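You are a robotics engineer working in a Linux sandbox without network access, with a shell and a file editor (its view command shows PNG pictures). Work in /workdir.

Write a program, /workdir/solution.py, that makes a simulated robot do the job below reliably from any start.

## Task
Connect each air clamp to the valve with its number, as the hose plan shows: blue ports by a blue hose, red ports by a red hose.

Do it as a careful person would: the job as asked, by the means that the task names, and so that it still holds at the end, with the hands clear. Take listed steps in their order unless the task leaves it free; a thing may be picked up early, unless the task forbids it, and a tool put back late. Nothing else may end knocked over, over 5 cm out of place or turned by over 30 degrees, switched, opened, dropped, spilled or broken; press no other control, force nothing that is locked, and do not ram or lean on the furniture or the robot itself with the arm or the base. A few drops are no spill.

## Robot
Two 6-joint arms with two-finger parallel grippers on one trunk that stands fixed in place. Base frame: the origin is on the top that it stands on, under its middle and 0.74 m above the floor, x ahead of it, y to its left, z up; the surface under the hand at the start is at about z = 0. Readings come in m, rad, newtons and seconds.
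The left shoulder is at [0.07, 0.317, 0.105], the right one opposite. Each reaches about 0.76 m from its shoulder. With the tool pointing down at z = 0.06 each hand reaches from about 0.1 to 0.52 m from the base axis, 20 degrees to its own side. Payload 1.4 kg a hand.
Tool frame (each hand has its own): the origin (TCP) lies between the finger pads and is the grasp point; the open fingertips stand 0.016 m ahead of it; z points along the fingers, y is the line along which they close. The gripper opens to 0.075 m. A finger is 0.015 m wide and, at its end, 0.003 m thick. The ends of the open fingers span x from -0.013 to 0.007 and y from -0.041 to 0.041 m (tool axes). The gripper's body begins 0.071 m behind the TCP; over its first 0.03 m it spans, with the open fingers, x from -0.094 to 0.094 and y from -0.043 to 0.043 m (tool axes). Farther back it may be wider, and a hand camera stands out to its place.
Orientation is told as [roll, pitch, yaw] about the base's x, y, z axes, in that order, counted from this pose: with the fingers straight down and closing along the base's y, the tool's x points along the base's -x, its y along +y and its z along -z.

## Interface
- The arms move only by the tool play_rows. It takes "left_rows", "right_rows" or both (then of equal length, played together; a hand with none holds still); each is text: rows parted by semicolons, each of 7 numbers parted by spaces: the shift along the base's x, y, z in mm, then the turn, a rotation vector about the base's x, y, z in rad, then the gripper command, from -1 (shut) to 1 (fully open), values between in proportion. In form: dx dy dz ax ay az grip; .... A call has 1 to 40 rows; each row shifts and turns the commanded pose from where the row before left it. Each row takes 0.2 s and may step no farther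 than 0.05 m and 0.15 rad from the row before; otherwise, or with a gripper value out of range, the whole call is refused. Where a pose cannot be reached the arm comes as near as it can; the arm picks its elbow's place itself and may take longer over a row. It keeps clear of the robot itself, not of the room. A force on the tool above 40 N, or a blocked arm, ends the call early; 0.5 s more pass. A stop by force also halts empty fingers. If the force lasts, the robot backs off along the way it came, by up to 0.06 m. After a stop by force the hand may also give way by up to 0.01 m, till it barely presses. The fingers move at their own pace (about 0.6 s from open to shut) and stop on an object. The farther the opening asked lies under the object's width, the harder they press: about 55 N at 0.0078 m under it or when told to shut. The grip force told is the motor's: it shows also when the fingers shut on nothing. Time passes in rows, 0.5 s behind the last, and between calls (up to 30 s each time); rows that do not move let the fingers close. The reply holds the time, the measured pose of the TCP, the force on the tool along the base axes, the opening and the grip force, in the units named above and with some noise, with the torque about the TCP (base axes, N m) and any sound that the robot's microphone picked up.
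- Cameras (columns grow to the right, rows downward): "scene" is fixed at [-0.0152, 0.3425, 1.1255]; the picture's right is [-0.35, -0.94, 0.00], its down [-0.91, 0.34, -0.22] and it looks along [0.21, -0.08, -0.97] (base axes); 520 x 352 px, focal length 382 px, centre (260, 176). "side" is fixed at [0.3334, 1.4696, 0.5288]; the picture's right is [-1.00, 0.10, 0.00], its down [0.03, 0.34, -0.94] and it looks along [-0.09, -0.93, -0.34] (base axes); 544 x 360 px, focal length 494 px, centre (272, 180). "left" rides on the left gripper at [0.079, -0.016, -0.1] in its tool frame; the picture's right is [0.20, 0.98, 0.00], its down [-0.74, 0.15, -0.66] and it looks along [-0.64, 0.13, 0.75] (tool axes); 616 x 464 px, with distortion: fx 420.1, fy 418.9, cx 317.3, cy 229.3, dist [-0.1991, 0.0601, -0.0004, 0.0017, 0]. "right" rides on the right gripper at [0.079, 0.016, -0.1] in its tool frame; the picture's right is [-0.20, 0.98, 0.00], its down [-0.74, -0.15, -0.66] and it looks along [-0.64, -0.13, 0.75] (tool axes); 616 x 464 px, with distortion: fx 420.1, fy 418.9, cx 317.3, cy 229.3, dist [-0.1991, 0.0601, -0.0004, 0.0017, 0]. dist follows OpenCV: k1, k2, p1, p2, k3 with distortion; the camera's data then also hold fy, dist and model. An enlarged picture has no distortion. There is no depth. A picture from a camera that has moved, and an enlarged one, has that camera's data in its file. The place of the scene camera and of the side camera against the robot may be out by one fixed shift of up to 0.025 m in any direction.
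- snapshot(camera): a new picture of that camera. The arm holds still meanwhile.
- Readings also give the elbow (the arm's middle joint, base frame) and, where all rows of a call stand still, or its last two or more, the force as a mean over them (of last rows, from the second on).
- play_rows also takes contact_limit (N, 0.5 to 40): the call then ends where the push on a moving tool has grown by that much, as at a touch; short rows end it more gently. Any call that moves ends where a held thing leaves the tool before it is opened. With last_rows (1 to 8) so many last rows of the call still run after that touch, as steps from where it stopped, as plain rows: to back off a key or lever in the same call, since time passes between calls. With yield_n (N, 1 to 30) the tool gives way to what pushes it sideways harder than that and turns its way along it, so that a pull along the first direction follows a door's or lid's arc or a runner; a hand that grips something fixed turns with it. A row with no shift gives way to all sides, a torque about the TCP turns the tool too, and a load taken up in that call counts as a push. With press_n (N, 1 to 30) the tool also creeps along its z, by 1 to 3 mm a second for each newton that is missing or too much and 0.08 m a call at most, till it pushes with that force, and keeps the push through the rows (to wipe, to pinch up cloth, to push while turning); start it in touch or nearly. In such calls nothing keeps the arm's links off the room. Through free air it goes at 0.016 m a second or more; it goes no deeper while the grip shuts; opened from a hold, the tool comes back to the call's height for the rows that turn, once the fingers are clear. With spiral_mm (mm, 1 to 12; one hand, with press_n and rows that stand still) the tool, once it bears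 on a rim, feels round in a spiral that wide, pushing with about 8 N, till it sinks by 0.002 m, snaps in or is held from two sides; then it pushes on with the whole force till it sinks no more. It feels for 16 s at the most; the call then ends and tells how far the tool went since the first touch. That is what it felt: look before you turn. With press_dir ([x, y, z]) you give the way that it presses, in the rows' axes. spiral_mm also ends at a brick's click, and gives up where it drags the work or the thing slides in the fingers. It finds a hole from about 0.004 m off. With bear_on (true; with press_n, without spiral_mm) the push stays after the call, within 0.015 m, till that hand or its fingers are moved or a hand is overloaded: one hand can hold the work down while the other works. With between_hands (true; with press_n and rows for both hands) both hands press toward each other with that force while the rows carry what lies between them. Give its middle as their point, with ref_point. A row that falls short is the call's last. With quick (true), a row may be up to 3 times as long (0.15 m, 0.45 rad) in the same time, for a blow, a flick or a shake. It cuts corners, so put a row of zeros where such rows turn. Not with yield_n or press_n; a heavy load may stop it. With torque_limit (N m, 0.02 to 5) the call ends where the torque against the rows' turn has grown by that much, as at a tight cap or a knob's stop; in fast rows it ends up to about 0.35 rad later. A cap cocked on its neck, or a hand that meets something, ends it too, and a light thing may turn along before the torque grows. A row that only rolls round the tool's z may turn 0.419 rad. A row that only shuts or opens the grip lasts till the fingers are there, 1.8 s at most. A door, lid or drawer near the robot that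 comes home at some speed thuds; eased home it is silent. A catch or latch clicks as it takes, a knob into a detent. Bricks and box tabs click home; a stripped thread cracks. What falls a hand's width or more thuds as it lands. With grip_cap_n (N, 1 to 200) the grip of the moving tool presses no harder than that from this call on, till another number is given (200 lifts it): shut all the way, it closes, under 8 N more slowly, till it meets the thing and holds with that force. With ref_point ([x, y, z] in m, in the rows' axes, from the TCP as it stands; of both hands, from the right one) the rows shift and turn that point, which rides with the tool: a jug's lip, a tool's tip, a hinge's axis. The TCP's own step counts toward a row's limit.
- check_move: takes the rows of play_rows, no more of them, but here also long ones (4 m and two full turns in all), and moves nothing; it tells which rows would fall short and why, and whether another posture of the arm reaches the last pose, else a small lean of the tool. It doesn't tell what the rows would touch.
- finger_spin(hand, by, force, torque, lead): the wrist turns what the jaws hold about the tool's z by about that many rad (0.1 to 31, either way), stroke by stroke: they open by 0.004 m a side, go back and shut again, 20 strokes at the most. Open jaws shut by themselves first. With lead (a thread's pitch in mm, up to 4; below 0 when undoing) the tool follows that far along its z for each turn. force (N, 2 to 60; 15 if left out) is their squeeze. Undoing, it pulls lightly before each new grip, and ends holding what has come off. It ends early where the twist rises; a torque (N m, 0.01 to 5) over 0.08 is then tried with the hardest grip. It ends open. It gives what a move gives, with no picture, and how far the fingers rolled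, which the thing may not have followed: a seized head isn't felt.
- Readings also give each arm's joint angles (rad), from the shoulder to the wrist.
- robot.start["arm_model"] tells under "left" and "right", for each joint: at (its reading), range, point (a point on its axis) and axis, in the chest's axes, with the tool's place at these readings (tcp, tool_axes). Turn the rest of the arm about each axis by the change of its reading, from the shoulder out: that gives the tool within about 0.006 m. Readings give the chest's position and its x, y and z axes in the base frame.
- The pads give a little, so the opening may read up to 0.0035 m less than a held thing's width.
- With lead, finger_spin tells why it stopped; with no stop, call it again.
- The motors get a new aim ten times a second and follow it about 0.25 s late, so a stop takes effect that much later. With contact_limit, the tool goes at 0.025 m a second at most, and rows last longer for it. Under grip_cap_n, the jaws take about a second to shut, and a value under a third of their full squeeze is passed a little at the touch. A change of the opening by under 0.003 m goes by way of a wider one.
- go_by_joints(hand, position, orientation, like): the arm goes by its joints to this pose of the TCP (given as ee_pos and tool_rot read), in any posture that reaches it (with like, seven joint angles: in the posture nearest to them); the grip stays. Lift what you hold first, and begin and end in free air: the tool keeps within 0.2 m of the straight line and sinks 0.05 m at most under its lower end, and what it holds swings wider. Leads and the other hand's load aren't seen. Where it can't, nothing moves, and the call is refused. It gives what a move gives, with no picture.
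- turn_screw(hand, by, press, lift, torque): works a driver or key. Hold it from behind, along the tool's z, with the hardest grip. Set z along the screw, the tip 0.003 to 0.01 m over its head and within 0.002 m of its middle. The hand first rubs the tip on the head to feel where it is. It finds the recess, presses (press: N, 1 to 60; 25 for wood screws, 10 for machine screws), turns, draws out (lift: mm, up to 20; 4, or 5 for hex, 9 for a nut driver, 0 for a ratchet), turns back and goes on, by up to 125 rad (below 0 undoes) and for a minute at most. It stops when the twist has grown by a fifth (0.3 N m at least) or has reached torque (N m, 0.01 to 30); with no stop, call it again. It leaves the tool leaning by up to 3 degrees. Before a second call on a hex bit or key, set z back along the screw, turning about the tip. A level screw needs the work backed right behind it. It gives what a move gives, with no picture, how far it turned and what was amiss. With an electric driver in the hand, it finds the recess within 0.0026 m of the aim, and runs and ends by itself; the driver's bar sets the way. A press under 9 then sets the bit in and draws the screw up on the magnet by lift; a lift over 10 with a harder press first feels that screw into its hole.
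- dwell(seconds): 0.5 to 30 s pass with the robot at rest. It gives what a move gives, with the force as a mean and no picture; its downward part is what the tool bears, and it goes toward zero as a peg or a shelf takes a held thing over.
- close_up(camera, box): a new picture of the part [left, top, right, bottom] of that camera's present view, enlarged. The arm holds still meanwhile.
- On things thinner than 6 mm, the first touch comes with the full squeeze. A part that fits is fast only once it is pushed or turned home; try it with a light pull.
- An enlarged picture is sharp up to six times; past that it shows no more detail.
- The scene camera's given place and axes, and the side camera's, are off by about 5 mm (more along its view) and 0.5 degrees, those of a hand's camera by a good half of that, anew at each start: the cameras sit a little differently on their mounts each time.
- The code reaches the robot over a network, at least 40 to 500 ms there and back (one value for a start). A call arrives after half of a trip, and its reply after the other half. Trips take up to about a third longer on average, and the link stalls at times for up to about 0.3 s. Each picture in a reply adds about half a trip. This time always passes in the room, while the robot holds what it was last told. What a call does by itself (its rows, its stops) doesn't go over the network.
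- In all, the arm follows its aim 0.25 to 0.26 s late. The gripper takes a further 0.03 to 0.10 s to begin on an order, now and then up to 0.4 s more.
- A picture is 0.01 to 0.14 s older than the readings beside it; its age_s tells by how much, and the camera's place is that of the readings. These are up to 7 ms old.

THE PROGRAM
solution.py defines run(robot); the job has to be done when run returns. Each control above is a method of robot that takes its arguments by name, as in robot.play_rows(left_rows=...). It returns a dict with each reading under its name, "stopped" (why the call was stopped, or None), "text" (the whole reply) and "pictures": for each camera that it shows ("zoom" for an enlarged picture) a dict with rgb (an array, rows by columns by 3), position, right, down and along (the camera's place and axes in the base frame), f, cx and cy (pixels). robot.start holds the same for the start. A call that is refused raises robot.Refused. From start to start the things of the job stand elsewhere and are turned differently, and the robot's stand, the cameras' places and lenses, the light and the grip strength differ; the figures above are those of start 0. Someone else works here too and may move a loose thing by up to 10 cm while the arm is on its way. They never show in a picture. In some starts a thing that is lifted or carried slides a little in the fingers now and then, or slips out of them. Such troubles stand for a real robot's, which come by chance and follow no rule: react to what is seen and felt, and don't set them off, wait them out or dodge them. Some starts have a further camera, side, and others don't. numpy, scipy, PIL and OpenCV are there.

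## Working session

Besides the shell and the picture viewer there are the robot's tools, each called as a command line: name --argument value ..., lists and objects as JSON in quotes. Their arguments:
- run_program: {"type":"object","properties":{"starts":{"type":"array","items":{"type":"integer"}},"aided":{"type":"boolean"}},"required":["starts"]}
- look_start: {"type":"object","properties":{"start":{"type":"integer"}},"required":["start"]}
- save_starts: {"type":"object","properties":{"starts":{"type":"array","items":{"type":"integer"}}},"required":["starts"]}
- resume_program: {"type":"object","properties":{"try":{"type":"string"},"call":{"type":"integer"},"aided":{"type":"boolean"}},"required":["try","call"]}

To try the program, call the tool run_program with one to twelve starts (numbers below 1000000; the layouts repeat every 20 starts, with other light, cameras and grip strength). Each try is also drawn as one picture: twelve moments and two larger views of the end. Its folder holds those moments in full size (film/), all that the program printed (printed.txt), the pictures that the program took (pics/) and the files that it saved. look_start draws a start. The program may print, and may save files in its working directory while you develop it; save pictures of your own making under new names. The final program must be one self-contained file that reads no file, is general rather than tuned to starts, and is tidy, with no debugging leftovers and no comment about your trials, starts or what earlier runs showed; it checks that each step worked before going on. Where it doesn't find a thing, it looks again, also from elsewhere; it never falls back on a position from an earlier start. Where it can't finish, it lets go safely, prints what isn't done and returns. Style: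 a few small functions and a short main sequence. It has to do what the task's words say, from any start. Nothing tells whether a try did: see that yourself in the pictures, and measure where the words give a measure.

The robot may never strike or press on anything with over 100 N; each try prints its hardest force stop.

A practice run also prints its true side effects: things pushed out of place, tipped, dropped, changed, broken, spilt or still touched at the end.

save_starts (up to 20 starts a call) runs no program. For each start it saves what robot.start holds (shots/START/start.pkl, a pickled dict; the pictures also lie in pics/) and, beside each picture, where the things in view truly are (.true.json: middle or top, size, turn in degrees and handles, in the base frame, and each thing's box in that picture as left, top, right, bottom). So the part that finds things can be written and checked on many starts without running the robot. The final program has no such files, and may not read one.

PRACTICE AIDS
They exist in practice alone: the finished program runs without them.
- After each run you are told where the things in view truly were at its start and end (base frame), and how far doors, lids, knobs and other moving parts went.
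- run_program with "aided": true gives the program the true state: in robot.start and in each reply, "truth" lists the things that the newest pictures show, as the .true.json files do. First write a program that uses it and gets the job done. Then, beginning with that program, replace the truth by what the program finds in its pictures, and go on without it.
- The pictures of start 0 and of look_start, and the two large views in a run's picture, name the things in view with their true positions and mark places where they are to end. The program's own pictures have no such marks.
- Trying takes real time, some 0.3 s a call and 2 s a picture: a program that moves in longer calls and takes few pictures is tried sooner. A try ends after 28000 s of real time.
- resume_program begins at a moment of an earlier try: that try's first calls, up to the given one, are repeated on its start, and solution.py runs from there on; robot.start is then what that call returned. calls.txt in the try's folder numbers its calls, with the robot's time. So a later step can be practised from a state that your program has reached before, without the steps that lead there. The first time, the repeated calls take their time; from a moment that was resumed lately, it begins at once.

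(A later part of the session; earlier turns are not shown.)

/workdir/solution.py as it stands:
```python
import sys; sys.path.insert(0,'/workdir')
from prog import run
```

run_program --starts '[200,201,202,203,204,205,206,207,208,209]'

```text
start 200: the program ran to its end; ended at 1122 s after 671 calls; force stops 0; side effects: none; picture: runs/038_start200/film.png
truly, at the start (base frame, m): blue clamp hose middle [0.164, 0.512, 0.003]; blue hose plug middle [0.128, 0.403, 0.007], turned 172.0 degrees; blue hose plug middle [0.168, 0.398, 0.007], turned 172.0 degrees; red clamp hose middle [0.336, 0.607, 0.003]; red hose plug middle [0.293, 0.501, 0.007], turned 165.0 degrees; red hose plug middle [0.333, 0.493, 0.007], turned 169.0 degrees; blue clamp hose middle [0.402, 0.596, 0.003]; blue hose plug middle [0.386, 0.484, 0.007], turned 178.0 degrees; blue hose plug middle [0.424, 0.482, 0.007], turned -177.0 degrees; red clamp hose middle [0.52, 0.646, 0.003]; red hose plug middle [0.472, 0.542, 0.007], turned 165.0 degrees; red hose plug middle [0.511, 0.532, 0.007], turned 165.0 degrees; blue clamp hose middle [0.209, -0.124, 0.003]; blue hose plug middle [0.162, -0.021, 0.007], turned 16.0 degrees; blue hose plug middle [0.2, -0.008, 0.007], turned 15.0 degrees; red clamp hose middle [0.294, -0.137, 0.003]
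truly, at the end (base frame, m): blue clamp hose middle [0.39, 0.366, 0.105]; blue hose plug middle [0.465, 0.282, 0.055], turned 11.0 degrees; blue hose plug middle [0.266, 0.377, 0.055], turned 99.0 degrees; red clamp hose middle [0.459, 0.424, 0.104]; red hose plug middle [0.499, 0.346, 0.055], turned 4.0 degrees; red hose plug middle [0.365, 0.41, 0.055], turned 96.0 degrees; blue clamp hose middle [0.417, 0.307, 0.073]; blue hose plug middle [0.466, 0.346, 0.055], turned 14.0 degrees; blue hose plug middle [0.365, 0.377, 0.055], turned 86.0 degrees; red clamp hose middle [0.387, 0.369, 0.1]; red hose plug middle [0.265, 0.41, 0.055], turned 99.0 degrees; red hose plug middle [0.499, 0.282, 0.056], turned -45.0 degrees; blue clamp hose middle [0.204, -0.125, 0.003]; blue hose plug middle [0.162, -0.021, 0.007], turned 15.0 degrees; blue hose plug middle [0.199, -0.009, 0.007], turned 2.0 degrees; red clamp hose middle [0.46, 0.075, 0.098]
stopped at ('valve', 4, 'blue') 11

start 201: the program ran to its end; ended at 446 s after 304 calls; force stops 0; side effects: none; picture: runs/038_start201/film.png
truly, at the start (base frame, m): blue clamp hose middle [0.193, 0.622, 0.003]; blue hose plug middle [0.148, 0.516, 0.007], turned 167.0 degrees; blue hose plug middle [0.187, 0.507, 0.007], turned 167.0 degrees; red clamp hose middle [0.38, 0.618, 0.004]; red hose plug middle [0.303, 0.532, 0.007], turned 153.0 degrees; red hose plug middle [0.34, 0.51, 0.007], turned 147.0 degrees; blue clamp hose middle [0.392, 0.64, 0.005]; blue hose plug middle [0.393, 0.524, 0.007], turned -171.0 degrees; blue hose plug middle [0.432, 0.534, 0.007], turned -168.0 degrees; red clamp hose middle [0.51, 0.636, 0.003]; red hose plug middle [0.487, 0.524, 0.007], turned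 178.0 degrees; red hose plug middle [0.527, 0.523, 0.007], turned 178.0 degrees; blue clamp hose middle [0.182, 0.022, 0.003]; blue hose plug middle [0.097, 0.099, 0.007], turned 38.0 degrees; blue hose plug middle [0.129, 0.123, 0.007], turned 38.0 degrees; red clamp hose middle [0.336, -0.107, 0.003]
truly, at the end (base frame, m): blue clamp hose middle [0.193, 0.622, 0.003]; blue hose plug middle [0.148, 0.516, 0.007], turned 167.0 degrees; blue hose plug middle [0.187, 0.507, 0.007], turned 167.0 degrees; red clamp hose middle [0.411, 0.385, 0.101]; red hose plug middle [0.499, 0.346, 0.055], turned -49.0 degrees; red hose plug middle [0.365, 0.41, 0.055], turned 93.0 degrees; blue clamp hose middle [0.344, 0.379, 0.093]; blue hose plug middle [0.365, 0.377, 0.055], turned 175.0 degrees; blue hose plug middle [0.465, 0.346, 0.055], turned -156.0 degrees; red clamp hose middle [0.203, 0.425, 0.057]; red hose plug middle [0.317, 0.45, 0.007], turned 97.0 degrees; red hose plug middle [0.265, 0.409, 0.055], turned 104.0 degrees; blue clamp hose middle [0.182, 0.022, 0.003]; blue hose plug middle [0.097, 0.099, 0.007], turned 38.0 degrees; blue hose plug middle [0.129, 0.123, 0.007], turned 38.0 degrees; red clamp hose middle [0.336, -0.107, 0.003]
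stopped at ('valve', 2, 'red') 5

start 202: the program ran to its end; ended at 961 s after 630 calls; force stops 2, the hardest at 46 N; side effects: none; picture: runs/038_start202/film.png
truly, at the start (base frame, m): blue clamp hose middle [0.127, 0.608, 0.003]; blue hose plug middle [0.191, 0.513, 0.007], turned -156.0 degrees; red clamp hose middle [0.264, 0.616, 0.003]; red hose plug middle [0.3, 0.507, 0.007], turned -151.0 degrees; red hose plug middle [0.336, 0.527, 0.007], turned -151.0 degrees; blue clamp hose middle [0.41, 0.63, 0.003]; blue hose plug middle [0.389, 0.517, 0.007], turned 179.0 degrees; blue hose plug middle [0.429, 0.517, 0.007], turned 179.0 degrees; red clamp hose middle [0.497, 0.646, 0.003]; red hose plug middle [0.499, 0.531, 0.007], turned -169.0 degrees; red hose plug middle [0.538, 0.539, 0.007], turned -169.0 degrees; blue clamp hose middle [0.084, -0.015, 0.003]; blue hose plug middle [0.129, 0.09, 0.007], turned -34.0 degrees; blue hose plug middle [0.163, 0.068, 0.007], turned -34.0 degrees; red clamp hose middle [0.245, -0.1, 0.003]; red hose plug middle [0.248, 0.015, 0.007], turned -12.0 degrees
truly, at the end (base frame, m): blue clamp hose middle [0.397, 0.339, 0.078]; blue hose plug middle [0.466, 0.282, 0.055], turned -16.0 degrees; blue hose plug middle [0.265, 0.377, 0.055], turned 101.0 degrees; red clamp hose middle [0.458, 0.426, 0.088]; red hose plug middle [0.499, 0.346, 0.055], turned 10.0 degrees; red hose plug middle [0.365, 0.41, 0.055], turned 95.0 degrees; blue clamp hose middle [0.449, 0.412, 0.093]; blue hose plug middle [0.465, 0.346, 0.055], turned 5.0 degrees; blue hose plug middle [0.365, 0.377, 0.055], turned 87.0 degrees; red clamp hose middle [0.372, 0.337, 0.106]; red hose plug middle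 [0.498, 0.282, 0.055], turned -22.0 degrees; red hose plug middle [0.265, 0.41, 0.055], turned 128.0 degrees; blue clamp hose middle [0.084, -0.015, 0.003]; blue hose plug middle [0.129, 0.09, 0.007], turned -34.0 degrees; blue hose plug middle [0.163, 0.068, 0.007], turned -34.0 degrees; red clamp hose middle [0.46, 0.077, 0.081]
stopped at ('valve', 3, 'red') 13

start 203: the program ran to its end; ended at 957 s after 681 calls; force stops 0; side effects: none; picture: runs/038_start203/film.png
truly, at the start (base frame, m): blue clamp hose middle [0.116, 0.59, 0.003]; blue hose plug middle [0.161, 0.484, 0.007], turned -147.0 degrees; blue hose plug middle [0.195, 0.506, 0.007], turned -147.0 degrees; red clamp hose middle [0.298, 0.653, 0.003]; red hose plug middle [0.272, 0.541, 0.007], turned 177.0 degrees; red hose plug middle [0.312, 0.539, 0.007], turned 177.0 degrees; blue clamp hose middle [0.385, 0.615, 0.003]; blue hose plug middle [0.433, 0.511, 0.007], turned -165.0 degrees; red clamp hose middle [0.55, 0.615, 0.003]; red hose plug middle [0.531, 0.502, 0.007], turned -179.0 degrees; red hose plug middle [0.571, 0.502, 0.007], turned -179.0 degrees; blue clamp hose middle [0.199, -0.129, 0.003]; blue hose plug middle [0.165, -0.02, 0.007], turned 7.0 degrees; blue hose plug middle [0.205, -0.015, 0.007], turned 7.0 degrees; red clamp hose middle [0.307, -0.141, 0.003]; red hose plug middle [0.296, -0.026, 0.007], turned -5.0 degrees
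truly, at the end (base frame, m): blue clamp hose middle [0.398, 0.349, 0.086]; blue hose plug middle [0.265, 0.377, 0.055], turned 101.0 degrees; red clamp hose middle [0.471, 0.398, 0.065]; blue clamp hose middle [0.445, 0.412, 0.114]; blue hose plug middle [0.466, 0.346, 0.055], turned 5.0 degrees; blue hose plug middle [0.365, 0.377, 0.055], turned 84.0 degrees; red clamp hose middle [0.373, 0.335, 0.113]; red hose plug middle [0.498, 0.282, 0.055], turned -24.0 degrees; red hose plug middle [0.265, 0.41, 0.055], turned 93.0 degrees; blue clamp hose middle [0.197, -0.129, 0.003]; blue hose plug middle [0.165, -0.02, 0.007], turned 7.0 degrees; blue hose plug middle [0.205, -0.015, 0.007], turned 7.0 degrees; red clamp hose middle [0.458, 0.074, 0.114]; red hose plug middle [0.499, 0.154, 0.055], turned 47.0 degrees; red hose plug middle [0.365, 0.09, 0.055], turned -44.0 degrees; blue clamp hose middle [0.311, 0.074, 0.114]
stopped at ('valve', 4, 'blue') 11

start 204: the program ran to its end; ended at 497 s after 277 calls; force stops 0; side effects: none; picture: runs/038_start204/film.png
truly, at the start (base frame, m): blue clamp hose middle [0.078, 0.551, 0.003]; blue hose plug middle [0.099, 0.438, 0.007], turned -159.0 degrees; blue hose plug middle [0.136, 0.452, 0.007], turned -159.0 degrees; red clamp hose middle [0.261, 0.61, 0.003]; red hose plug middle [0.296, 0.501, 0.007], turned -152.0 degrees; red hose plug middle [0.331, 0.519, 0.007], turned -152.0 degrees; blue clamp hose middle [0.393, 0.613, 0.003]; blue hose plug middle [0.391, 0.499, 0.007], turned -171.0 degrees; blue hose plug middle [0.43, 0.505, 0.007], turned -171.0 degrees; red clamp hose middle [0.506, 0.64, 0.003]; red hose plug middle [0.5, 0.526, 0.007], turned -173.0 degrees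; red hose plug middle [0.54, 0.531, 0.007], turned -173.0 degrees; blue clamp hose middle [0.118, -0.096, 0.003]; blue hose plug middle [0.133, 0.018, 0.007], turned -17.0 degrees; blue hose plug middle [0.171, 0.006, 0.007], turned -17.0 degrees; red clamp hose middle [0.266, -0.14, 0.003]
truly, at the end (base frame, m): blue clamp hose middle [0.078, 0.551, 0.003]; blue hose plug middle [0.099, 0.438, 0.007], turned -159.0 degrees; blue hose plug middle [0.136, 0.452, 0.007], turned -159.0 degrees; red clamp hose middle [0.459, 0.426, 0.101]; red hose plug middle [0.499, 0.346, 0.055], turned 7.0 degrees; red hose plug middle [0.365, 0.41, 0.055], turned 96.0 degrees; blue clamp hose middle [0.459, 0.409, 0.097]; blue hose plug middle [0.526, 0.364, 0.024], turned 99.0 degrees; blue hose plug middle [0.365, 0.377, 0.055], turned 28.0 degrees; red clamp hose middle [0.506, 0.64, 0.003]; red hose plug middle [0.5, 0.526, 0.007], turned -173.0 degrees; red hose plug middle [0.54, 0.531, 0.007], turned -173.0 degrees; blue clamp hose middle [0.118, -0.096, 0.003]; blue hose plug middle [0.133, 0.018, 0.007], turned -17.0 degrees; blue hose plug middle [0.171, 0.006, 0.007], turned -17.0 degrees; red clamp hose middle [0.266, -0.14, 0.003]
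stopped at ('valve', 1, 'blue') 3

start 205: the program ran to its end; ended at 1171 s after 752 calls; force stops 1, the hardest at 54 N; side effects: air hose blue is still touched; picture: runs/038_start205/film.png
truly, at the start (base frame, m): blue clamp hose middle [0.11, 0.578, 0.003]; blue hose plug middle [0.115, 0.464, 0.007], turned -168.0 degrees; blue hose plug middle [0.154, 0.472, 0.007], turned -168.0 degrees; red clamp hose middle [0.332, 0.653, 0.003]; red hose plug middle [0.301, 0.543, 0.007], turned 172.0 degrees; red hose plug middle [0.332, 0.539, 0.007], turned 172.0 degrees; blue clamp hose middle [0.396, 0.613, 0.003]; blue hose plug middle [0.394, 0.499, 0.007], turned -175.0 degrees; blue hose plug middle [0.434, 0.505, 0.007], turned -167.0 degrees; red clamp hose middle [0.573, 0.618, 0.003]; red hose plug middle [0.518, 0.517, 0.007], turned 161.0 degrees; red hose plug middle [0.556, 0.504, 0.007], turned 161.0 degrees; blue clamp hose middle [0.168, -0.036, 0.003]; blue hose plug middle [0.11, 0.063, 0.007], turned 20.0 degrees; blue hose plug middle [0.148, 0.076, 0.007], turned 20.0 degrees; red clamp hose middle [0.261, -0.103, 0.003]
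truly, at the end (base frame, m): blue clamp hose middle [0.395, 0.365, 0.096]; blue hose plug middle [0.465, 0.282, 0.056], turned -12.0 degrees; blue hose plug middle [0.265, 0.377, 0.055], turned 102.0 degrees; red clamp hose middle [0.46, 0.423, 0.083]; red hose plug middle [0.499, 0.346, 0.055], turned 6.0 degrees; red hose plug middle [0.365, 0.41, 0.055], turned 95.0 degrees; blue clamp hose middle [0.435, 0.309, 0.072]; blue hose plug middle [0.466, 0.346, 0.056], turned -9.0 degrees; blue hose plug middle [0.365, 0.377, 0.055], turned 81.0 degrees; red clamp hose middle [0.391, 0.366, 0.093]; red hose plug middle [0.265, 0.41, 0.055], turned 99.0 degrees; red hose plug middle [0.499, 0.282, 0.055], turned -111.0 degrees; blue clamp hose middle [0.36, 0.192, 0.091]; blue hose plug middle [0.265, 0.123, 0.055], turned -19.0 degrees; blue hose plug middle [0.466, 0.218, 0.055], turned -142.0 degrees; red clamp hose middle [0.461, 0.078, 0.077]
stopped at ('valve', 3, 'blue') 16

start 206: the program ran to its end; ended at 1184 s after 742 calls; force stops 0; side effects: air hose blue is still touched; picture: runs/038_start206/film.png
truly, at the start (base frame, m): blue clamp hose middle [0.288, 0.632, 0.005]; blue hose plug middle [0.214, 0.543, 0.007], turned 152.0 degrees; blue hose plug middle [0.248, 0.526, 0.007], turned 150.0 degrees; red clamp hose middle [0.316, 0.621, 0.005]; red hose plug middle [0.313, 0.509, 0.007], turned -175.0 degrees; red hose plug middle [0.336, 0.508, 0.007], turned -176.0 degrees; blue clamp hose middle [0.389, 0.624, 0.003]; blue hose plug middle [0.377, 0.51, 0.007], turned -176.0 degrees; blue hose plug middle [0.417, 0.513, 0.007], turned -176.0 degrees; red clamp hose middle [0.577, 0.616, 0.003]; red hose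 plug middle [0.523, 0.516, 0.007], turned 162.0 degrees; red hose plug middle [0.561, 0.503, 0.007], turned 162.0 degrees; blue clamp hose middle [0.194, -0.108, 0.003]; blue hose plug middle [0.211, 0.005, 0.007], turned -19.0 degrees; blue hose plug middle [0.249, -0.007, 0.007], turned -19.0 degrees; red clamp hose middle [0.36, -0.131, 0.004]
truly, at the end (base frame, m): blue clamp hose middle [0.43, 0.421, 0.062]; blue hose plug middle [0.365, 0.377, 0.055], turned -9.0 degrees; blue hose plug middle [0.466, 0.347, 0.055], turned -39.0 degrees; red clamp hose middle [0.438, 0.429, 0.057]; red hose plug middle [0.499, 0.347, 0.057], turned 25.0 degrees; red hose plug middle [0.365, 0.41, 0.055], turned 91.0 degrees; blue clamp hose middle [0.312, 0.469, 0.061]; blue hose plug middle [0.265, 0.377, 0.055], turned 99.0 degrees; blue hose plug middle [0.452, 0.453, 0.007], turned -87.0 degrees; red clamp hose middle [0.393, 0.376, 0.092]; red hose plug middle [0.265, 0.41, 0.055], turned 101.0 degrees; red hose plug middle [0.499, 0.282, 0.055], turned -15.0 degrees; blue clamp hose middle [0.194, -0.108, 0.003]; blue hose plug middle [0.211, 0.005, 0.007], turned -19.0 degrees; blue hose plug middle [0.249, -0.007, 0.007], turned -19.0 degrees; red clamp hose middle [0.36, -0.131, 0.004]
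stopped at ('valve', 2, 'blue') 7

start 207: the program ran to its end; ended at 1303 s after 885 calls; force stops 1, the hardest at 43 N; side effects: none; picture: runs/038_start207/film.png
truly, at the start (base frame, m): blue clamp hose middle [0.13, 0.597, 0.003]; blue hose plug middle [0.119, 0.483, 0.007], turned -176.0 degrees; blue hose plug middle [0.159, 0.486, 0.007], turned -176.0 degrees; red clamp hose middle [0.315, 0.661, 0.003]; red hose plug middle [0.307, 0.547, 0.007], turned -174.0 degrees; red hose plug middle [0.347, 0.551, 0.007], turned -174.0 degrees; blue clamp hose middle [0.41, 0.633, 0.003]; blue hose plug middle [0.387, 0.521, 0.007], turned 179.0 degrees; blue hose plug middle [0.427, 0.52, 0.007], turned 179.0 degrees; red clamp hose middle [0.471, 0.655, 0.003]; red hose plug middle [0.481, 0.541, 0.007], turned -165.0 degrees; red hose plug middle [0.519, 0.551, 0.007], turned -165.0 degrees; blue clamp hose middle [0.161, -0.022, 0.003]; blue hose plug middle [0.124, 0.087, 0.007], turned 8.0 degrees; blue hose plug middle [0.164, 0.093, 0.007], turned 8.0 degrees; red clamp hose middle [0.308, -0.099, 0.003]
truly, at the end (base frame, m): blue clamp hose middle [0.399, 0.333, 0.096]; blue hose plug middle [0.467, 0.282, 0.055], turned -16.0 degrees; blue hose plug middle [0.265, 0.377, 0.055], turned 101.0 degrees; red clamp hose middle [0.476, 0.367, 0.086]; red hose plug middle [0.5, 0.346, 0.055], turned 7.0 degrees; red hose plug middle [0.365, 0.41, 0.055], turned 92.0 degrees; blue clamp hose middle [0.466, 0.374, 0.08]; blue hose plug middle [0.466, 0.346, 0.055], turned 5.0 degrees; blue hose plug middle [0.365, 0.377, 0.055], turned 84.0 degrees; red clamp hose middle [0.387, 0.354, 0.104]; red hose plug middle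 [0.499, 0.282, 0.055], turned -23.0 degrees; red hose plug middle [0.265, 0.41, 0.055], turned 100.0 degrees; blue clamp hose middle [0.306, 0.053, 0.064]; blue hose plug middle [0.209, -0.015, 0.007], turned 133.0 degrees; blue hose plug middle [0.265, 0.123, 0.056], turned -18.0 degrees; red clamp hose middle [0.449, 0.077, 0.101]
stopped at ('valve', 3, 'blue') 15

start 208: the program ran to its end; ended at 855 s after 552 calls; force stops 0; side effects: none; picture: runs/038_start208/film.png
truly, at the start (base frame, m): blue clamp hose middle [0.273, 0.594, 0.003]; blue hose plug middle [0.195, 0.509, 0.007], turned 149.0 degrees; blue hose plug middle [0.229, 0.488, 0.007], turned 147.0 degrees; red clamp hose middle [0.304, 0.635, 0.005]; red hose plug middle [0.3, 0.516, 0.007], turned -174.0 degrees; red hose plug middle [0.352, 0.534, 0.007], turned -170.0 degrees; blue clamp hose middle [0.418, 0.603, 0.003]; blue hose plug middle [0.398, 0.49, 0.007], turned 180.0 degrees; blue hose plug middle [0.438, 0.49, 0.007], turned 180.0 degrees; red clamp hose middle [0.566, 0.632, 0.003]; red hose plug middle [0.533, 0.522, 0.007], turned 174.0 degrees; red hose plug middle [0.573, 0.517, 0.007], turned 174.0 degrees; blue clamp hose middle [0.202, -0.119, 0.003]; blue hose plug middle [0.177, -0.007, 0.007], turned 3.0 degrees; blue hose plug middle [0.217, -0.006, 0.007], turned 3.0 degrees; red clamp hose middle [0.32, -0.1, 0.003]
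truly, at the end (base frame, m): blue clamp hose middle [0.393, 0.361, 0.111]; blue hose plug middle [0.466, 0.282, 0.055], turned -15.0 degrees; blue hose plug middle [0.265, 0.377, 0.055], turned 100.0 degrees; red clamp hose middle [0.461, 0.424, 0.094]; red hose plug middle [0.499, 0.346, 0.055], turned 6.0 degrees; red hose plug middle [0.365, 0.41, 0.055], turned 97.0 degrees; blue clamp hose middle [0.421, 0.399, 0.132]; blue hose plug middle [0.466, 0.346, 0.055], turned 103.0 degrees; blue hose plug middle [0.365, 0.377, 0.055], turned 88.0 degrees; red clamp hose middle [0.386, 0.36, 0.104]; red hose plug middle [0.265, 0.41, 0.055], turned 97.0 degrees; red hose plug middle [0.499, 0.282, 0.055], turned -141.0 degrees; blue clamp hose middle [0.202, -0.119, 0.003]; blue hose plug middle [0.177, -0.007, 0.007], turned 3.0 degrees; blue hose plug middle [0.217, -0.006, 0.007], turned 3.0 degrees; red clamp hose middle [0.456, 0.076, 0.123]
stopped at ('valve', 4, 'blue') 11

start 209: the program ran to its end; ended at 938 s after 628 calls; force stops 3, the hardest at 148 N; side effects: none; picture: runs/038_start209/film.png
truly, at the start (base frame, m): blue clamp hose middle [0.191, 0.509, 0.003]; blue hose plug middle [0.108, 0.43, 0.007], turned 144.0 degrees; blue hose plug middle [0.14, 0.406, 0.007], turned 144.0 degrees; red clamp hose middle [0.265, 0.63, 0.003]; red hose plug middle [0.28, 0.516, 0.007], turned -162.0 degrees; red hose plug middle [0.319, 0.528, 0.007], turned -162.0 degrees; blue clamp hose middle [0.372, 0.656, 0.011]; blue hose plug middle [0.359, 0.542, 0.007], turned 2.0 degrees; blue hose plug middle [0.399, 0.547, 0.007], turned 8.0 degrees; red clamp hose middle [0.434, 0.618, 0.003]; red hose plug middle [0.453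, 0.506, 0.007], turned -163.0 degrees; red hose plug middle [0.491, 0.518, 0.007], turned -160.0 degrees; blue clamp hose middle [0.179, -0.13, 0.003]; blue hose plug middle [0.198, -0.017, 0.007], turned -19.0 degrees; blue hose plug middle [0.235, -0.03, 0.007], turned -19.0 degrees; red clamp hose middle [0.354, -0.111, 0.003]
truly, at the end (base frame, m): blue clamp hose middle [0.366, 0.284, 0.105]; blue hose plug middle [0.265, 0.376, 0.057], turned 106.0 degrees; blue hose plug middle [0.399, 0.16, 0.022], turned 163.0 degrees; red clamp hose middle [0.459, 0.425, 0.087]; red hose plug middle [0.499, 0.346, 0.055], turned 7.0 degrees; red hose plug middle [0.365, 0.41, 0.055], turned 95.0 degrees; blue clamp hose middle [0.451, 0.412, 0.092]; blue hose plug middle [0.466, 0.346, 0.055], turned 5.0 degrees; blue hose plug middle [0.365, 0.377, 0.055], turned 85.0 degrees; red clamp hose middle [0.387, 0.352, 0.129]; red hose plug middle [0.499, 0.282, 0.055], turned -19.0 degrees; red hose plug middle [0.265, 0.41, 0.055], turned 128.0 degrees; blue clamp hose middle [0.179, -0.13, 0.003]; blue hose plug middle [0.198, -0.017, 0.007], turned -19.0 degrees; blue hose plug middle [0.235, -0.03, 0.007], turned -19.0 degrees; red clamp hose middle [0.46, 0.146, 0.085]
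stopped at ('valve', 4, 'blue') 11
```

```bash
cd /workdir && ls && wc -l src/*.py dev.py && cat build.sh && cat tmp/cpu.txt | head -30
```

```text
__pycache__
aim.py
ba.py
ba2.py
ba3.py
build.sh
cal.py
cal2.py
dev.py
kin.py
last.sh
lg.sh
lib.py
limit.txt
mont.py
pf.py
pics
piv.py
prog.py
prog_old3.py
pv.py
refus.py
resume.txt
rs.py
runs
sag.py
sag2.py
shots
sm.py
solution.py
src
src_old1
src_old2
src_old3
src_old4
st1.py
st2.py
st3.py
st4.py
st5.py
st6.py
st7.py
start0
t1.py
t10.py
t11.py
t12.py
t13.py
t14.py
t15.py
t16.py
t17.py
t18.py
t19.py
t2.py
t20.py
t21.py
t22.py
t23.py
t24.py
t25.py
t26.py
t27.py
t3.py
t4.py
t5.py
t6.py
t7.py
t8.py
t9.py
tmp
views.py
  328 src/a_core.py
  110 src/b_calib.py
  121 src/c_plugs.py
  358 src/d_steps.py
   48 src/z_main.py
   87 dev.py
 1052 total
#!/bin/bash
# build.sh [final]
cd /workdir
cat src/*.py > prog.py
if [ "$1" = final ]; then grep -v '#D$' prog.py > solution.py
else (echo "import sys; sys.path.insert(0,'/workdir')"; echo "from ${1:-prog} import run") > solution.py; fi
python3 -c "import prog"
04:46:33
%Cpu(s):  0.5 us,  0.3 sy,  0.0 ni, 97.6 id,  0.0 wa,  0.0 hi,  0.0 si,  1.6 st 
04:46:58
%Cpu(s):  0.2 us,  0.3 sy,  0.0 ni, 98.8 id,  0.0 wa,  0.0 hi,  0.0 si,  0.7 st 
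04:47:23
%Cpu(s):  0.6 us,  0.3 sy,  0.0 ni, 98.2 id,  0.0 wa,  0.0 hi,  0.0 si,  0.9 st 
04:47:49
%Cpu(s): 13.2 us,  3.3 sy,  0.0 ni, 81.0 id,  0.1 wa,  0.0 hi,  0.1 si,  2.4 st 
04:48:14
%Cpu(s): 72.9 us, 11.4 sy,  0.0 ni,  9.3 id,  0.0 wa,  0.0 hi,  0.1 si,  6.3 st 
04:48:39
%Cpu(s): 64.2 us,  9.8 sy,  0.0 ni, 21.1 id,  0.1 wa,  0.0 hi,  0.2 si,  4.6 st 
04:49:05
%Cpu(s): 35.1 us,  3.7 sy,  0.0 ni, 60.2 id,  0.0 wa,  0.0 hi,  0.3 si,  0.7 st 
04:49:30
%Cpu(s): 43.5 us,  2.8 sy,  0.0 ni, 44.4 id,  0.0 wa,  0.0 hi,  0.1 si,  9.3 st 
04:49:55
%Cpu(s): 10.0 us,  2.8 sy,  0.0 ni, 81.8 id,  0.0 wa,  0.0 hi,  0.2 si,  5.1 st 
04:50:20
%Cpu(s): 39.0 us,  3.1 sy,  0.0 ni, 50.0 id,  0.0 wa,  0.0 hi,  0.2 si,  7.8 st 
04:50:46
%Cpu(s): 35.7 us,  2.4 sy,  0.0 ni, 60.3 id,  0.0 wa,  0.0 hi,  0.2 si,  1.5 st 
04:51:11
%Cpu(s): 15.4 us,  2.4 sy,  0.0 ni, 79.9 id,  0.0 wa,  0.0 hi,  0.1 si,  2.3 st 
04:51:36
%Cpu(s):  4.4 us,  2.7 sy,  0.0 ni, 88.9 id,  0.0 wa,  0.0 hi,  0.3 si,  3.6 st 
04:52:01
%Cpu(s): 71.3 us,  3.2 sy,  0.0 ni, 23.7 id,  0.0 wa,  0.0 hi,  0.3 si,  1.6 st 
04:52:27
%Cpu(s): 26.7 us,  2.0 sy,  0.0 ni, 70.8 id,  0.0 wa,  0.0 hi,  0.4 si,  0.1 st 
```

```bash
cd /workdir && cat src/a_core.py
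```

```text
"""Connects the four air clamps to their valves, with the left arm and its hand camera.

A lying plug is taken with the fingers leaning toward its tip. Leaning the other way, they hold it
upright and push it into its port till it clicks. Places are in the fixture's frame: the origin is on the
table under its middle, x points to the valves. Lengths are in metres, angles in radians.
"""
from collections import namedtuple
from itertools import combinations

import cv2
import numpy as np
from scipy import ndimage
from scipy.optimize import least_squares
from scipy.spatial.transform import Rotation
import dev  #D

X, Y, UP = np.eye(3)
DEG = np.pi / 180

# The fixture: its ports and its solids (x range, |y| range, top).
TOP = 0.044
PORTS = {}
for n, (clamp_x, clamp_side) in enumerate([(0.01, 1), (-0.09, 1), (-0.09, -1), (0.01, -1)], 1):
    for tone, valve_x, clamp_y in (("blue", 0.111, 0.127), ("red", 0.144, 0.16)):
        PORTS["valve", n, tone] = np.array([valve_x, (2.5 - n) * 0.064, TOP])
        PORTS["clamp", n, tone] = np.array([clamp_x, clamp_side * clamp_y, TOP])
SOLIDS = [(-0.15, 0.17, 0, 0.19, 0.012), (-0.135, 0.055, 0, 0.065, 0.032), (0.074, 0.158, 0, 0.12, TOP),
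          (-0.019, 0.034, 0.073, 0.179, TOP), (-0.119, -0.065, 0.073, 0.179, TOP),
          (0.012, 0.028, 0.04, 0.097, 0.062), (-0.088, -0.072, 0.04, 0.097, 0.062)]

# A plug: half the length and the radius of its sleeve, the length and radius of its nut, its tip from the
# sleeve's middle, how deep that goes into a port, and the height of its axis when it lies.
SLEEVE, SLEEVE_R, NUT, NUT_R, TIP, DEPTH, REST = 0.01, 0.0066, 0.007, 0.0078, 0.03, 0.0125, 0.0075

# The hand, in tool axes: the middle of the pads, the open fingertips, and points on its hull.
PAD, CORNERS = np.array([0, 0, 0.01]), np.array([(x, y, 0.0157) for x in (-0.008, 0.007) for y in (-0.012, 0.012)])
STIFFNESS = np.array([200, 180, 180, 14, 15, 15])
FINGERTIPS = np.array([[0.007, -0.0392, 0.0157], [0.007, 0.0392, 0.0157]])
HULL = np.array([np.linspace((x0, y * w0 + off, z0), (x1, y * w1 + off, z1), 5) for y in (-1, 0, 1) for x0, w0, z0, x1, w1, z1, off in [
    (-0.018, 0.007, 0, -0.094, 0.036, -0.05, 0), (0.007, 0.006, -0.005, 0.012, 0.029, -0.055, 0),
    (0.02, 0.043, -0.071, 0.035, 0.035, -0.19, 0), (-0.09, 0.043, -0.08, -0.04, 0.035, -0.19, 0),
    (0.04, 0.004, -0.12, 0.094, 0.011, -0.097, -0.016), (0.094, 0.011, -0.097, 0.11, 0.011, -0.11, -0.016)]]).reshape(-1, 3)
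SPREAD = np.sign(HULL * Y) * (HULL[:, 2:] > -0.06)

# The hoses in the order of work, and places on one side of the fixture from which to look for their plugs.
HOSES = [(n, colour) for n in (1, 2, 4, 3) for colour in ("red", "blue")]
LOOKOUTS = np.array([(0.11, 0.27), (0, 0.27), (-0.12, 0.24), (-0.22, 0.17), (0.1, 0.1), (-0.06, 0.1), (0.2, 0.34), (0.05, 0.42), (-0.15, 0.38)])

# The best heading of the hand at each port (degrees), and the level at which it comes there.
HEADING = {"clamp": {1: 235, 2: 250, 3: 130, 4: 125}, "valve": {1: 225, 2: 190, 3: 170, 4: 135}}
LEVEL = {"clamp": 0.15, "valve": 0.2}
LEAN = 33 * DEG
PAINT, BRASS = False, True
Plug = namedtuple("Plug", "colour centre axis")


class Failed(Exception):
    """A step did not work."""


def unit(v):
    return v / np.linalg.norm(v, axis=-1, keepdims=True)


def dot(a, b):
    return (a * b).sum(-1)


def wrap(angle):
    return (angle + np.pi) % (2 * np.pi) - np.pi


def azimuth(v):
    return np.arctan2(v[..., 1], v[..., 0])


def turn(axis, angle=1.0):
    return Rotation.from_rotvec(np.asarray(angle)[..., None] * axis).as_matrix()


def attitude(heading, lean=0.0, tilt=0.0):
    """Tool axes with the camera's side toward heading, the fingers leaning that way and tilted across it."""
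    heading, lean, tilt = np.broadcast_arrays(heading, lean, tilt)
    return turn(UP, heading - np.pi) @ turn(X, tilt) @ turn(Y, lean) @ np.diag([-1.0, 1, -1])


def height(points, margin=0.0):
    """How high the fixture and the hose plan behind it stand at these places."""
    x, y = points[..., 0], np.abs(points[..., 1])
    top = np.clip(1.3 * (x + margin - 0.18), 0, 0.23) * (y < 0.215 + margin)
    for x0, x1, y0, y1, z in SOLIDS:
        top = np.maximum(top, z * ((x > x0 - margin) & (x < x1 + margin) & (y > y0 - margin) & (y < y1 + margin)))
    return top


def clearance(p, R, filled, margin, opening):
    """The least height of the hand's hull over the fixture and the plugs that stand in the filled ports."""
    hull = p[..., None, :] + (HULL + np.asarray(opening)[..., None, None] / 2 * SPREAD) @ np.swapaxes(R, -1, -2)
    top = height(hull, margin)
    for key in filled:
        top = np.maximum(top, 0.09 * (np.linalg.norm((hull - PORTS[key])[..., :2], axis=-1) < 0.006 + margin))
    return (hull[..., 2] - top).min(-1)


def reading(reply):
    return np.array(reply["left_ee_pos"]), Rotation.from_euler("xyz", reply["left_tool_rot"]).as_matrix() * [-1, 1, -1]


class Chain:
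    """Closed-form kinematics of the left arm, in the base frame."""

    def __init__(self, start):
        model, chest = start["arm_model"]["left"], np.array(start["chest position"])
        self.at, self.range, point, axis = (np.delete(model[k], 2, 0) for k in ("at", "range", "point", "axis"))
        self.point, self.axis = P, A = point + chest, unit(axis)
        self.tcp, self.R = model["tcp"] + chest, Rotation.from_matrix(np.transpose(model["tool_axes"])).as_matrix()
        wrist = P[4] + A[4] * dot(P[5] - P[4], A[4])
        self.wrist = (wrist - self.tcp) @ self.R
        self.link = dot(P[3] - wrist, A[4]), dot(P[3] - wrist, np.cross(A[4], A[3]))
        self.lengths = np.linalg.norm(P[2] - P[1]), np.linalg.norm(P[3] - P[2])
        self.zero = np.zeros(6)
        self.zero = self.at - self.joints(self.tcp, self.R)

    def joints(self, p, R):
        """Joint angles for tool poses."""
        wrist, x, z = p + R @ self.wrist, R[..., 0], R[..., 2]
        out = unit((wrist - self.point[0]) * [1, 1, 0])
        side = np.cross(UP, out)
        yaw_axis = unit(np.cross(z, side))
        forearm_end = wrist + self.link[0] * yaw_axis + self.link[1] * np.cross(yaw_axis, side)
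        r = dot(forearm_end - self.point[0], out) - np.linalg.norm((self.point[1] - self.point[0])[:2])
        h, (a, b) = forearm_end[..., 2] - self.point[1, 2], self.lengths
        elbow = np.arccos(np.clip((r * r + h * h - a * a - b * b) / (2 * a * b), -1, 1))
        upper = np.arctan2(r, h) - np.arctan2(b * np.sin(elbow), a + b * np.cos(elbow))
        return self.zero + np.stack([azimuth(out) * self.axis[0, 2], upper, elbow,
                                     np.arctan2(-yaw_axis[..., 2], dot(yaw_axis, out)) - upper - elbow,
                                     np.arcsin(dot(z, side).clip(-1, 1)),
                                     np.arctan2(dot(np.cross(z, yaw_axis), x), -dot(yaw_axis, x))], -1)

    def pose(self, q):
        p, R = self.tcp, self.R
        for i in range(5, -1, -1):
            T = turn(self.axis[i], q[..., i] - self.at[i])
            p, R = self.point[i] + (T @ (p - self.point[i])[..., None])[..., 0], T @ R
        return p, R


class View:
    """A picture of the hand camera, with the camera's place and axes."""

    def __init__(self, picture, eye, axes):
        self.picture, self.rgb, self.eye, self.axes = picture, picture["rgb"], eye, axes
        self.focal = np.array([picture["f"], picture.get("fy", picture["f"])])
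        self.centre = np.array([picture["cx"], picture["cy"]])

    def project(self, points):
        local = (points - self.eye) @ self.axes
        xy = (local[..., :2] / np.maximum(local[..., 2:], 1e-3)).clip(-2, 2)
        k1, k2, p1, p2 = self.picture.get("dist", np.zeros(4))[:4]
        r2, shear = dot(xy, xy)[..., None], np.array([p2, p1])
        return (xy * (1 + k1 * r2 + k2 * r2 * r2 + 2 * dot(xy, shear)[..., None]) + r2 * shear) * self.focal + self.centre

    def colours(self, pixels):
        return cv2.remap(self.rgb, pixels.astype(np.float32), None, cv2.INTER_LINEAR)

    def patch(self, middle, half, step, across=X, down=Y):
        """The picture laid on a square in space: its colours and the places that they belong to."""
        s = np.arange(-half, half + step / 2, step)
        places = middle + s[None, :, None] * across + s[:, None, None] * down
        return self.colours(self.project(places)), places

    def along_ray(self, point, z):
        """The place at height z that is seen in line with point."""
        return self.eye + (point - self.eye) * (z - self.eye[2]) / (point[2] - self.eye[2])


class Arm:
    """The left arm. Its errors are six joint offsets, its camera's turn and shift, and the fixture's place and turn."""

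    def __init__(self, robot):
        self.robot, self.chain, self.errors, self.gain = robot, Chain(robot.start), np.zeros(16), np.ones(3, np.float32)
        self.rings, self.tips, self.opening, self.held, self.filled, self.loose = [], None, 0.075, None, set(), []
        self.heard, self.aim, self.dice = set(), None, np.random.default_rng(0)
        p, R = reading(robot.start)
        self.camera = camera = robot.start["pictures"]["left"]
        self.mount = (camera["position"] - p) @ R, R.T @ np.stack([camera[k] for k in ("right", "down", "along")], 1)
        self.note(robot.start)

    def note(self, reply):
        self.q, self.width = self.chain.joints(*reading(reply)), reply["left_gripper_width"]
        self.heard |= {sound for sound in ("snap", "pop") for line in reply["text"].split("\n") if "heard" in line and sound in line}
        return reply

    def pose(self, q=None, errors=None):
        """The tool's true place and axes."""
        q, errors = self.q if q is None else q, self.errors if errors is None else errors
        (p, R), T = self.chain.pose(q + errors[:6]), turn(UP, errors[15])
        return (p - errors[12:15]) @ T, T.T @ R

    def joints(self, p, R):
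        """Joint angles for true tool poses, and how far they keep from the joints' ends, full stretch and the arm's own foot."""
        T, (low, high) = turn(UP, self.errors[15]), self.chain.range.T
        q = self.chain.joints(p @ T.T + self.errors[12:15], T @ R) - self.errors[:6]
        aloof = [2 * (np.linalg.norm((p + R @ part - self.shoulder)[..., :2], axis=-1) - 0.105) for part in (self.mount[0], self.chain.wrist)]
        return q, np.min([(q - low).min(-1), (high - q).min(-1), 0.5 * (q[..., 2] - 0.45), *aloof], 0)

    @property
    def shoulder(self):
        return (self.chain.point[0] - self.errors[12:15]) @ turn(UP, self.errors[15])

    def posture(self, p, R, level=0.0):
        """Joint angles for the pose, raised to the level, with the fingers leaning outward as little as the arm needs."""
        rise, lean = (v.ravel() for v in np.meshgrid(np.linspace(max(level - p[2], 0), 0, 6), np.arange(50) * DEG))
        side = np.cross(UP, unit((p - self.shoulder) * [1, 1, 0]))
        q, margin = self.joints(p + rise[:, None] * UP, turn(side, -lean) @ R)
        return q[np.argmin(lean - 20 * rise + 20 * np.maximum(0.04 - margin, 0))]

    def lens(self, errors=None):
        """The camera's true place and axes on the tool."""
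        errors = self.errors if errors is None else errors
        return self.mount[0] + errors[9:12], turn(errors[6:9]) @ self.mount[1]

    def view(self, picture, q=None, errors=None):
        (p, R), (eye, axes) = self.pose(q, errors), self.lens(errors)
        return View(picture, p + R @ eye, R @ axes)

    def look(self, points=None):
        """A new picture, enlarged round the points if there are any."""
        if points is None:
            reply = self.robot.snapshot(camera="left")
        else:
            size, pixels = np.array(self.camera["rgb"].shape[1::-1]), self.view(self.camera).project(points)
            half = size / 2 * np.clip((np.ptp(pixels, axis=0) / size).max(), 1 / 4, 1)
            middle = np.clip((pixels.max(0) + pixels.min(0)) / 2, half, size - half)
            reply = self.robot.close_up(camera="left", box=[int(v) for v in (*(middle - half), *(middle + half))])
        picture = reply["pictures"]["left" if points is None else "zoom"]
        dev.seen(self, reply)  #D
        return self.view(dict(picture, rgb=cv2.GaussianBlur(picture["rgb"] * self.gain, (0, 0), 0.8 if points is not None else 0.4)))

    def play(self, rows, **options):
        grip = self.opening / 0.0375 - 1
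        text = ";".join(" ".join(f"{v:.4f}" for v in (*row, grip)) for row in rows)
        reply = self.note(self.robot.play_rows(left_rows=text, **options))
        dev.played(self, rows, options, reply)  #D
        if reply["stopped"]:
            self.aim = None
        if self.held and self.width < NUT_R:
            self.held = None
            raise Failed("the plug slipped out of the fingers")
        return reply

    def grip(self, opening, **options):
        self.opening, self.held = opening, None if opening else self.held
        return self.play(np.zeros((1, 6)), **options)

    def follow(self, stops, step=0.04, pushing=False, **options):
        """Goes by the joints through these postures. The last one stays the aim if the tool is pushing toward it."""
        path, self.aim = [self.q if self.aim is None else self.aim], stops[-1] if pushing else None
        for q in stops:
            p, R = self.chain.pose(np.linspace(path[-1], q, 21))
            effort = max(np.linalg.norm(np.diff(p, axis=0), axis=1).max() / step,
                         Rotation.from_matrix(R[1:] @ R[:-1].transpose(0, 2, 1)).magnitude().max() / 0.14)
            path += list(np.linspace(path[-1], q, int(20 * effort) + 2)[1:])
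        p, R = self.chain.pose(np.array(path))
        rows = np.c_[np.diff(p, axis=0) * 1000, Rotation.from_matrix(R[1:] @ R[:-1].transpose(0, 2, 1)).as_rotvec()]
        for first in range(0, len(rows), 40):
            reply = self.play(rows[first:first + 40], **options)
            if reply["stopped"]:
                break
        dev.followed(self, path, reply, pushing or None)  #D
        return reply

    def move(self, p, R, **options):
        return self.follow([self.posture(p, R)], **options)

    def shift(self, by, **options):
        p, R = self.pose()
        return self.move(p + by, R, **options)

    def touch_down(self, p, R):
        """Lowers the tool to a little under the pose, till it bears on something near it."""
        for limit in (6, 9, 12):
            if not self.move(p - 0.008 * UP, R, contact_limit=limit)["stopped"] or self.pose()[0][2] < p[2] + 0.004:
                break

    def push(self, p, R, force, step=0.003):
        """Aims past the pose by as much as the soft joints give way under this force."""
        place, axes = self.pose(self.q + 1e-4 * np.eye(7, 6, -1))
        pads = place + axes @ PAD
        return self.follow([self.joints(p, R)[0] + (pads[1:] - pads[0]) @ force / 1e-4 / STIFFNESS], step, pushing=True)

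    def settle(self, p, R, **options):
        """Goes to the pose, again and again while the soft joints leave the tool short of it."""
        for _ in range(4):
            if self.move(p, R, step=0.01, **options)["stopped"]:
                raise Failed("the hand met something")
            if np.linalg.norm(self.pose()[0] - p) < 0.0012:
                break

    def travel(self, p, R, level=0.19):
        """Goes up to the level, across, and down to the pose."""
        stops = [self.posture(*self.pose(), level), self.posture(p, R, level), self.posture(p, R)]
        if self.follow(stops)["stopped"] or np.abs(self.q - stops[-1]).max() > 0.15:
            raise Failed("the arm was stopped on its way")

    def strain(self, p, R, room=0.005, opening=0.014):
        """A cost for poses: small where arm and hand have room to spare, endless where they have none."""
        margin, (tight, wide) = self.joints(p, R)[1], (clearance(p, R, self.filled, beside, opening) > room for beside in (0.007, 0.013))
        return np.where((margin > 0.05) & tight, 0.02 / np.maximum(margin, 0.05) + 0.6 * ~wide, np.inf)

    def choose(self, p, R, cost, room=0.005, opening=0.014):
        """The cheapest of these poses that the arm can take with room round the hand, or None."""
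        cost = cost + self.strain(p, R, room, opening)
        return (p[cost.argmin()], R[cost.argmin()]) if cost.min() < np.inf else None

    def look_at(self, place, distance=0.3, heading=None, lean=None, way=-UP):
        """Brings the camera over the place, looking as nearly along the way as it can unless an attitude is wanted."""
        headings, leans, tilts = DEG * np.mgrid[0:360:15, -30:41:10, -30:31:15].reshape(3, -1)
        R, (eye, axes) = attitude(headings, leans, tilts), self.lens()
        ray = R @ axes @ unit(np.array([0, -0.2, 1]))
        p = place - distance * ray - R @ eye
        cost = -3 * ray @ way + 0.1 * np.abs(self.joints(p, R)[0] - self.q).max(1) + 100 * np.maximum(0.12 - p[:, 2], 0)
        if heading is not None:
            cost += 5 * (np.abs(wrap(headings - heading)) + np.abs(leans - lean) + np.abs(tilts))
        pose = self.choose(p, R, cost, 0.04)
        if pose:
            self.travel(*pose)
        return self.look()
```

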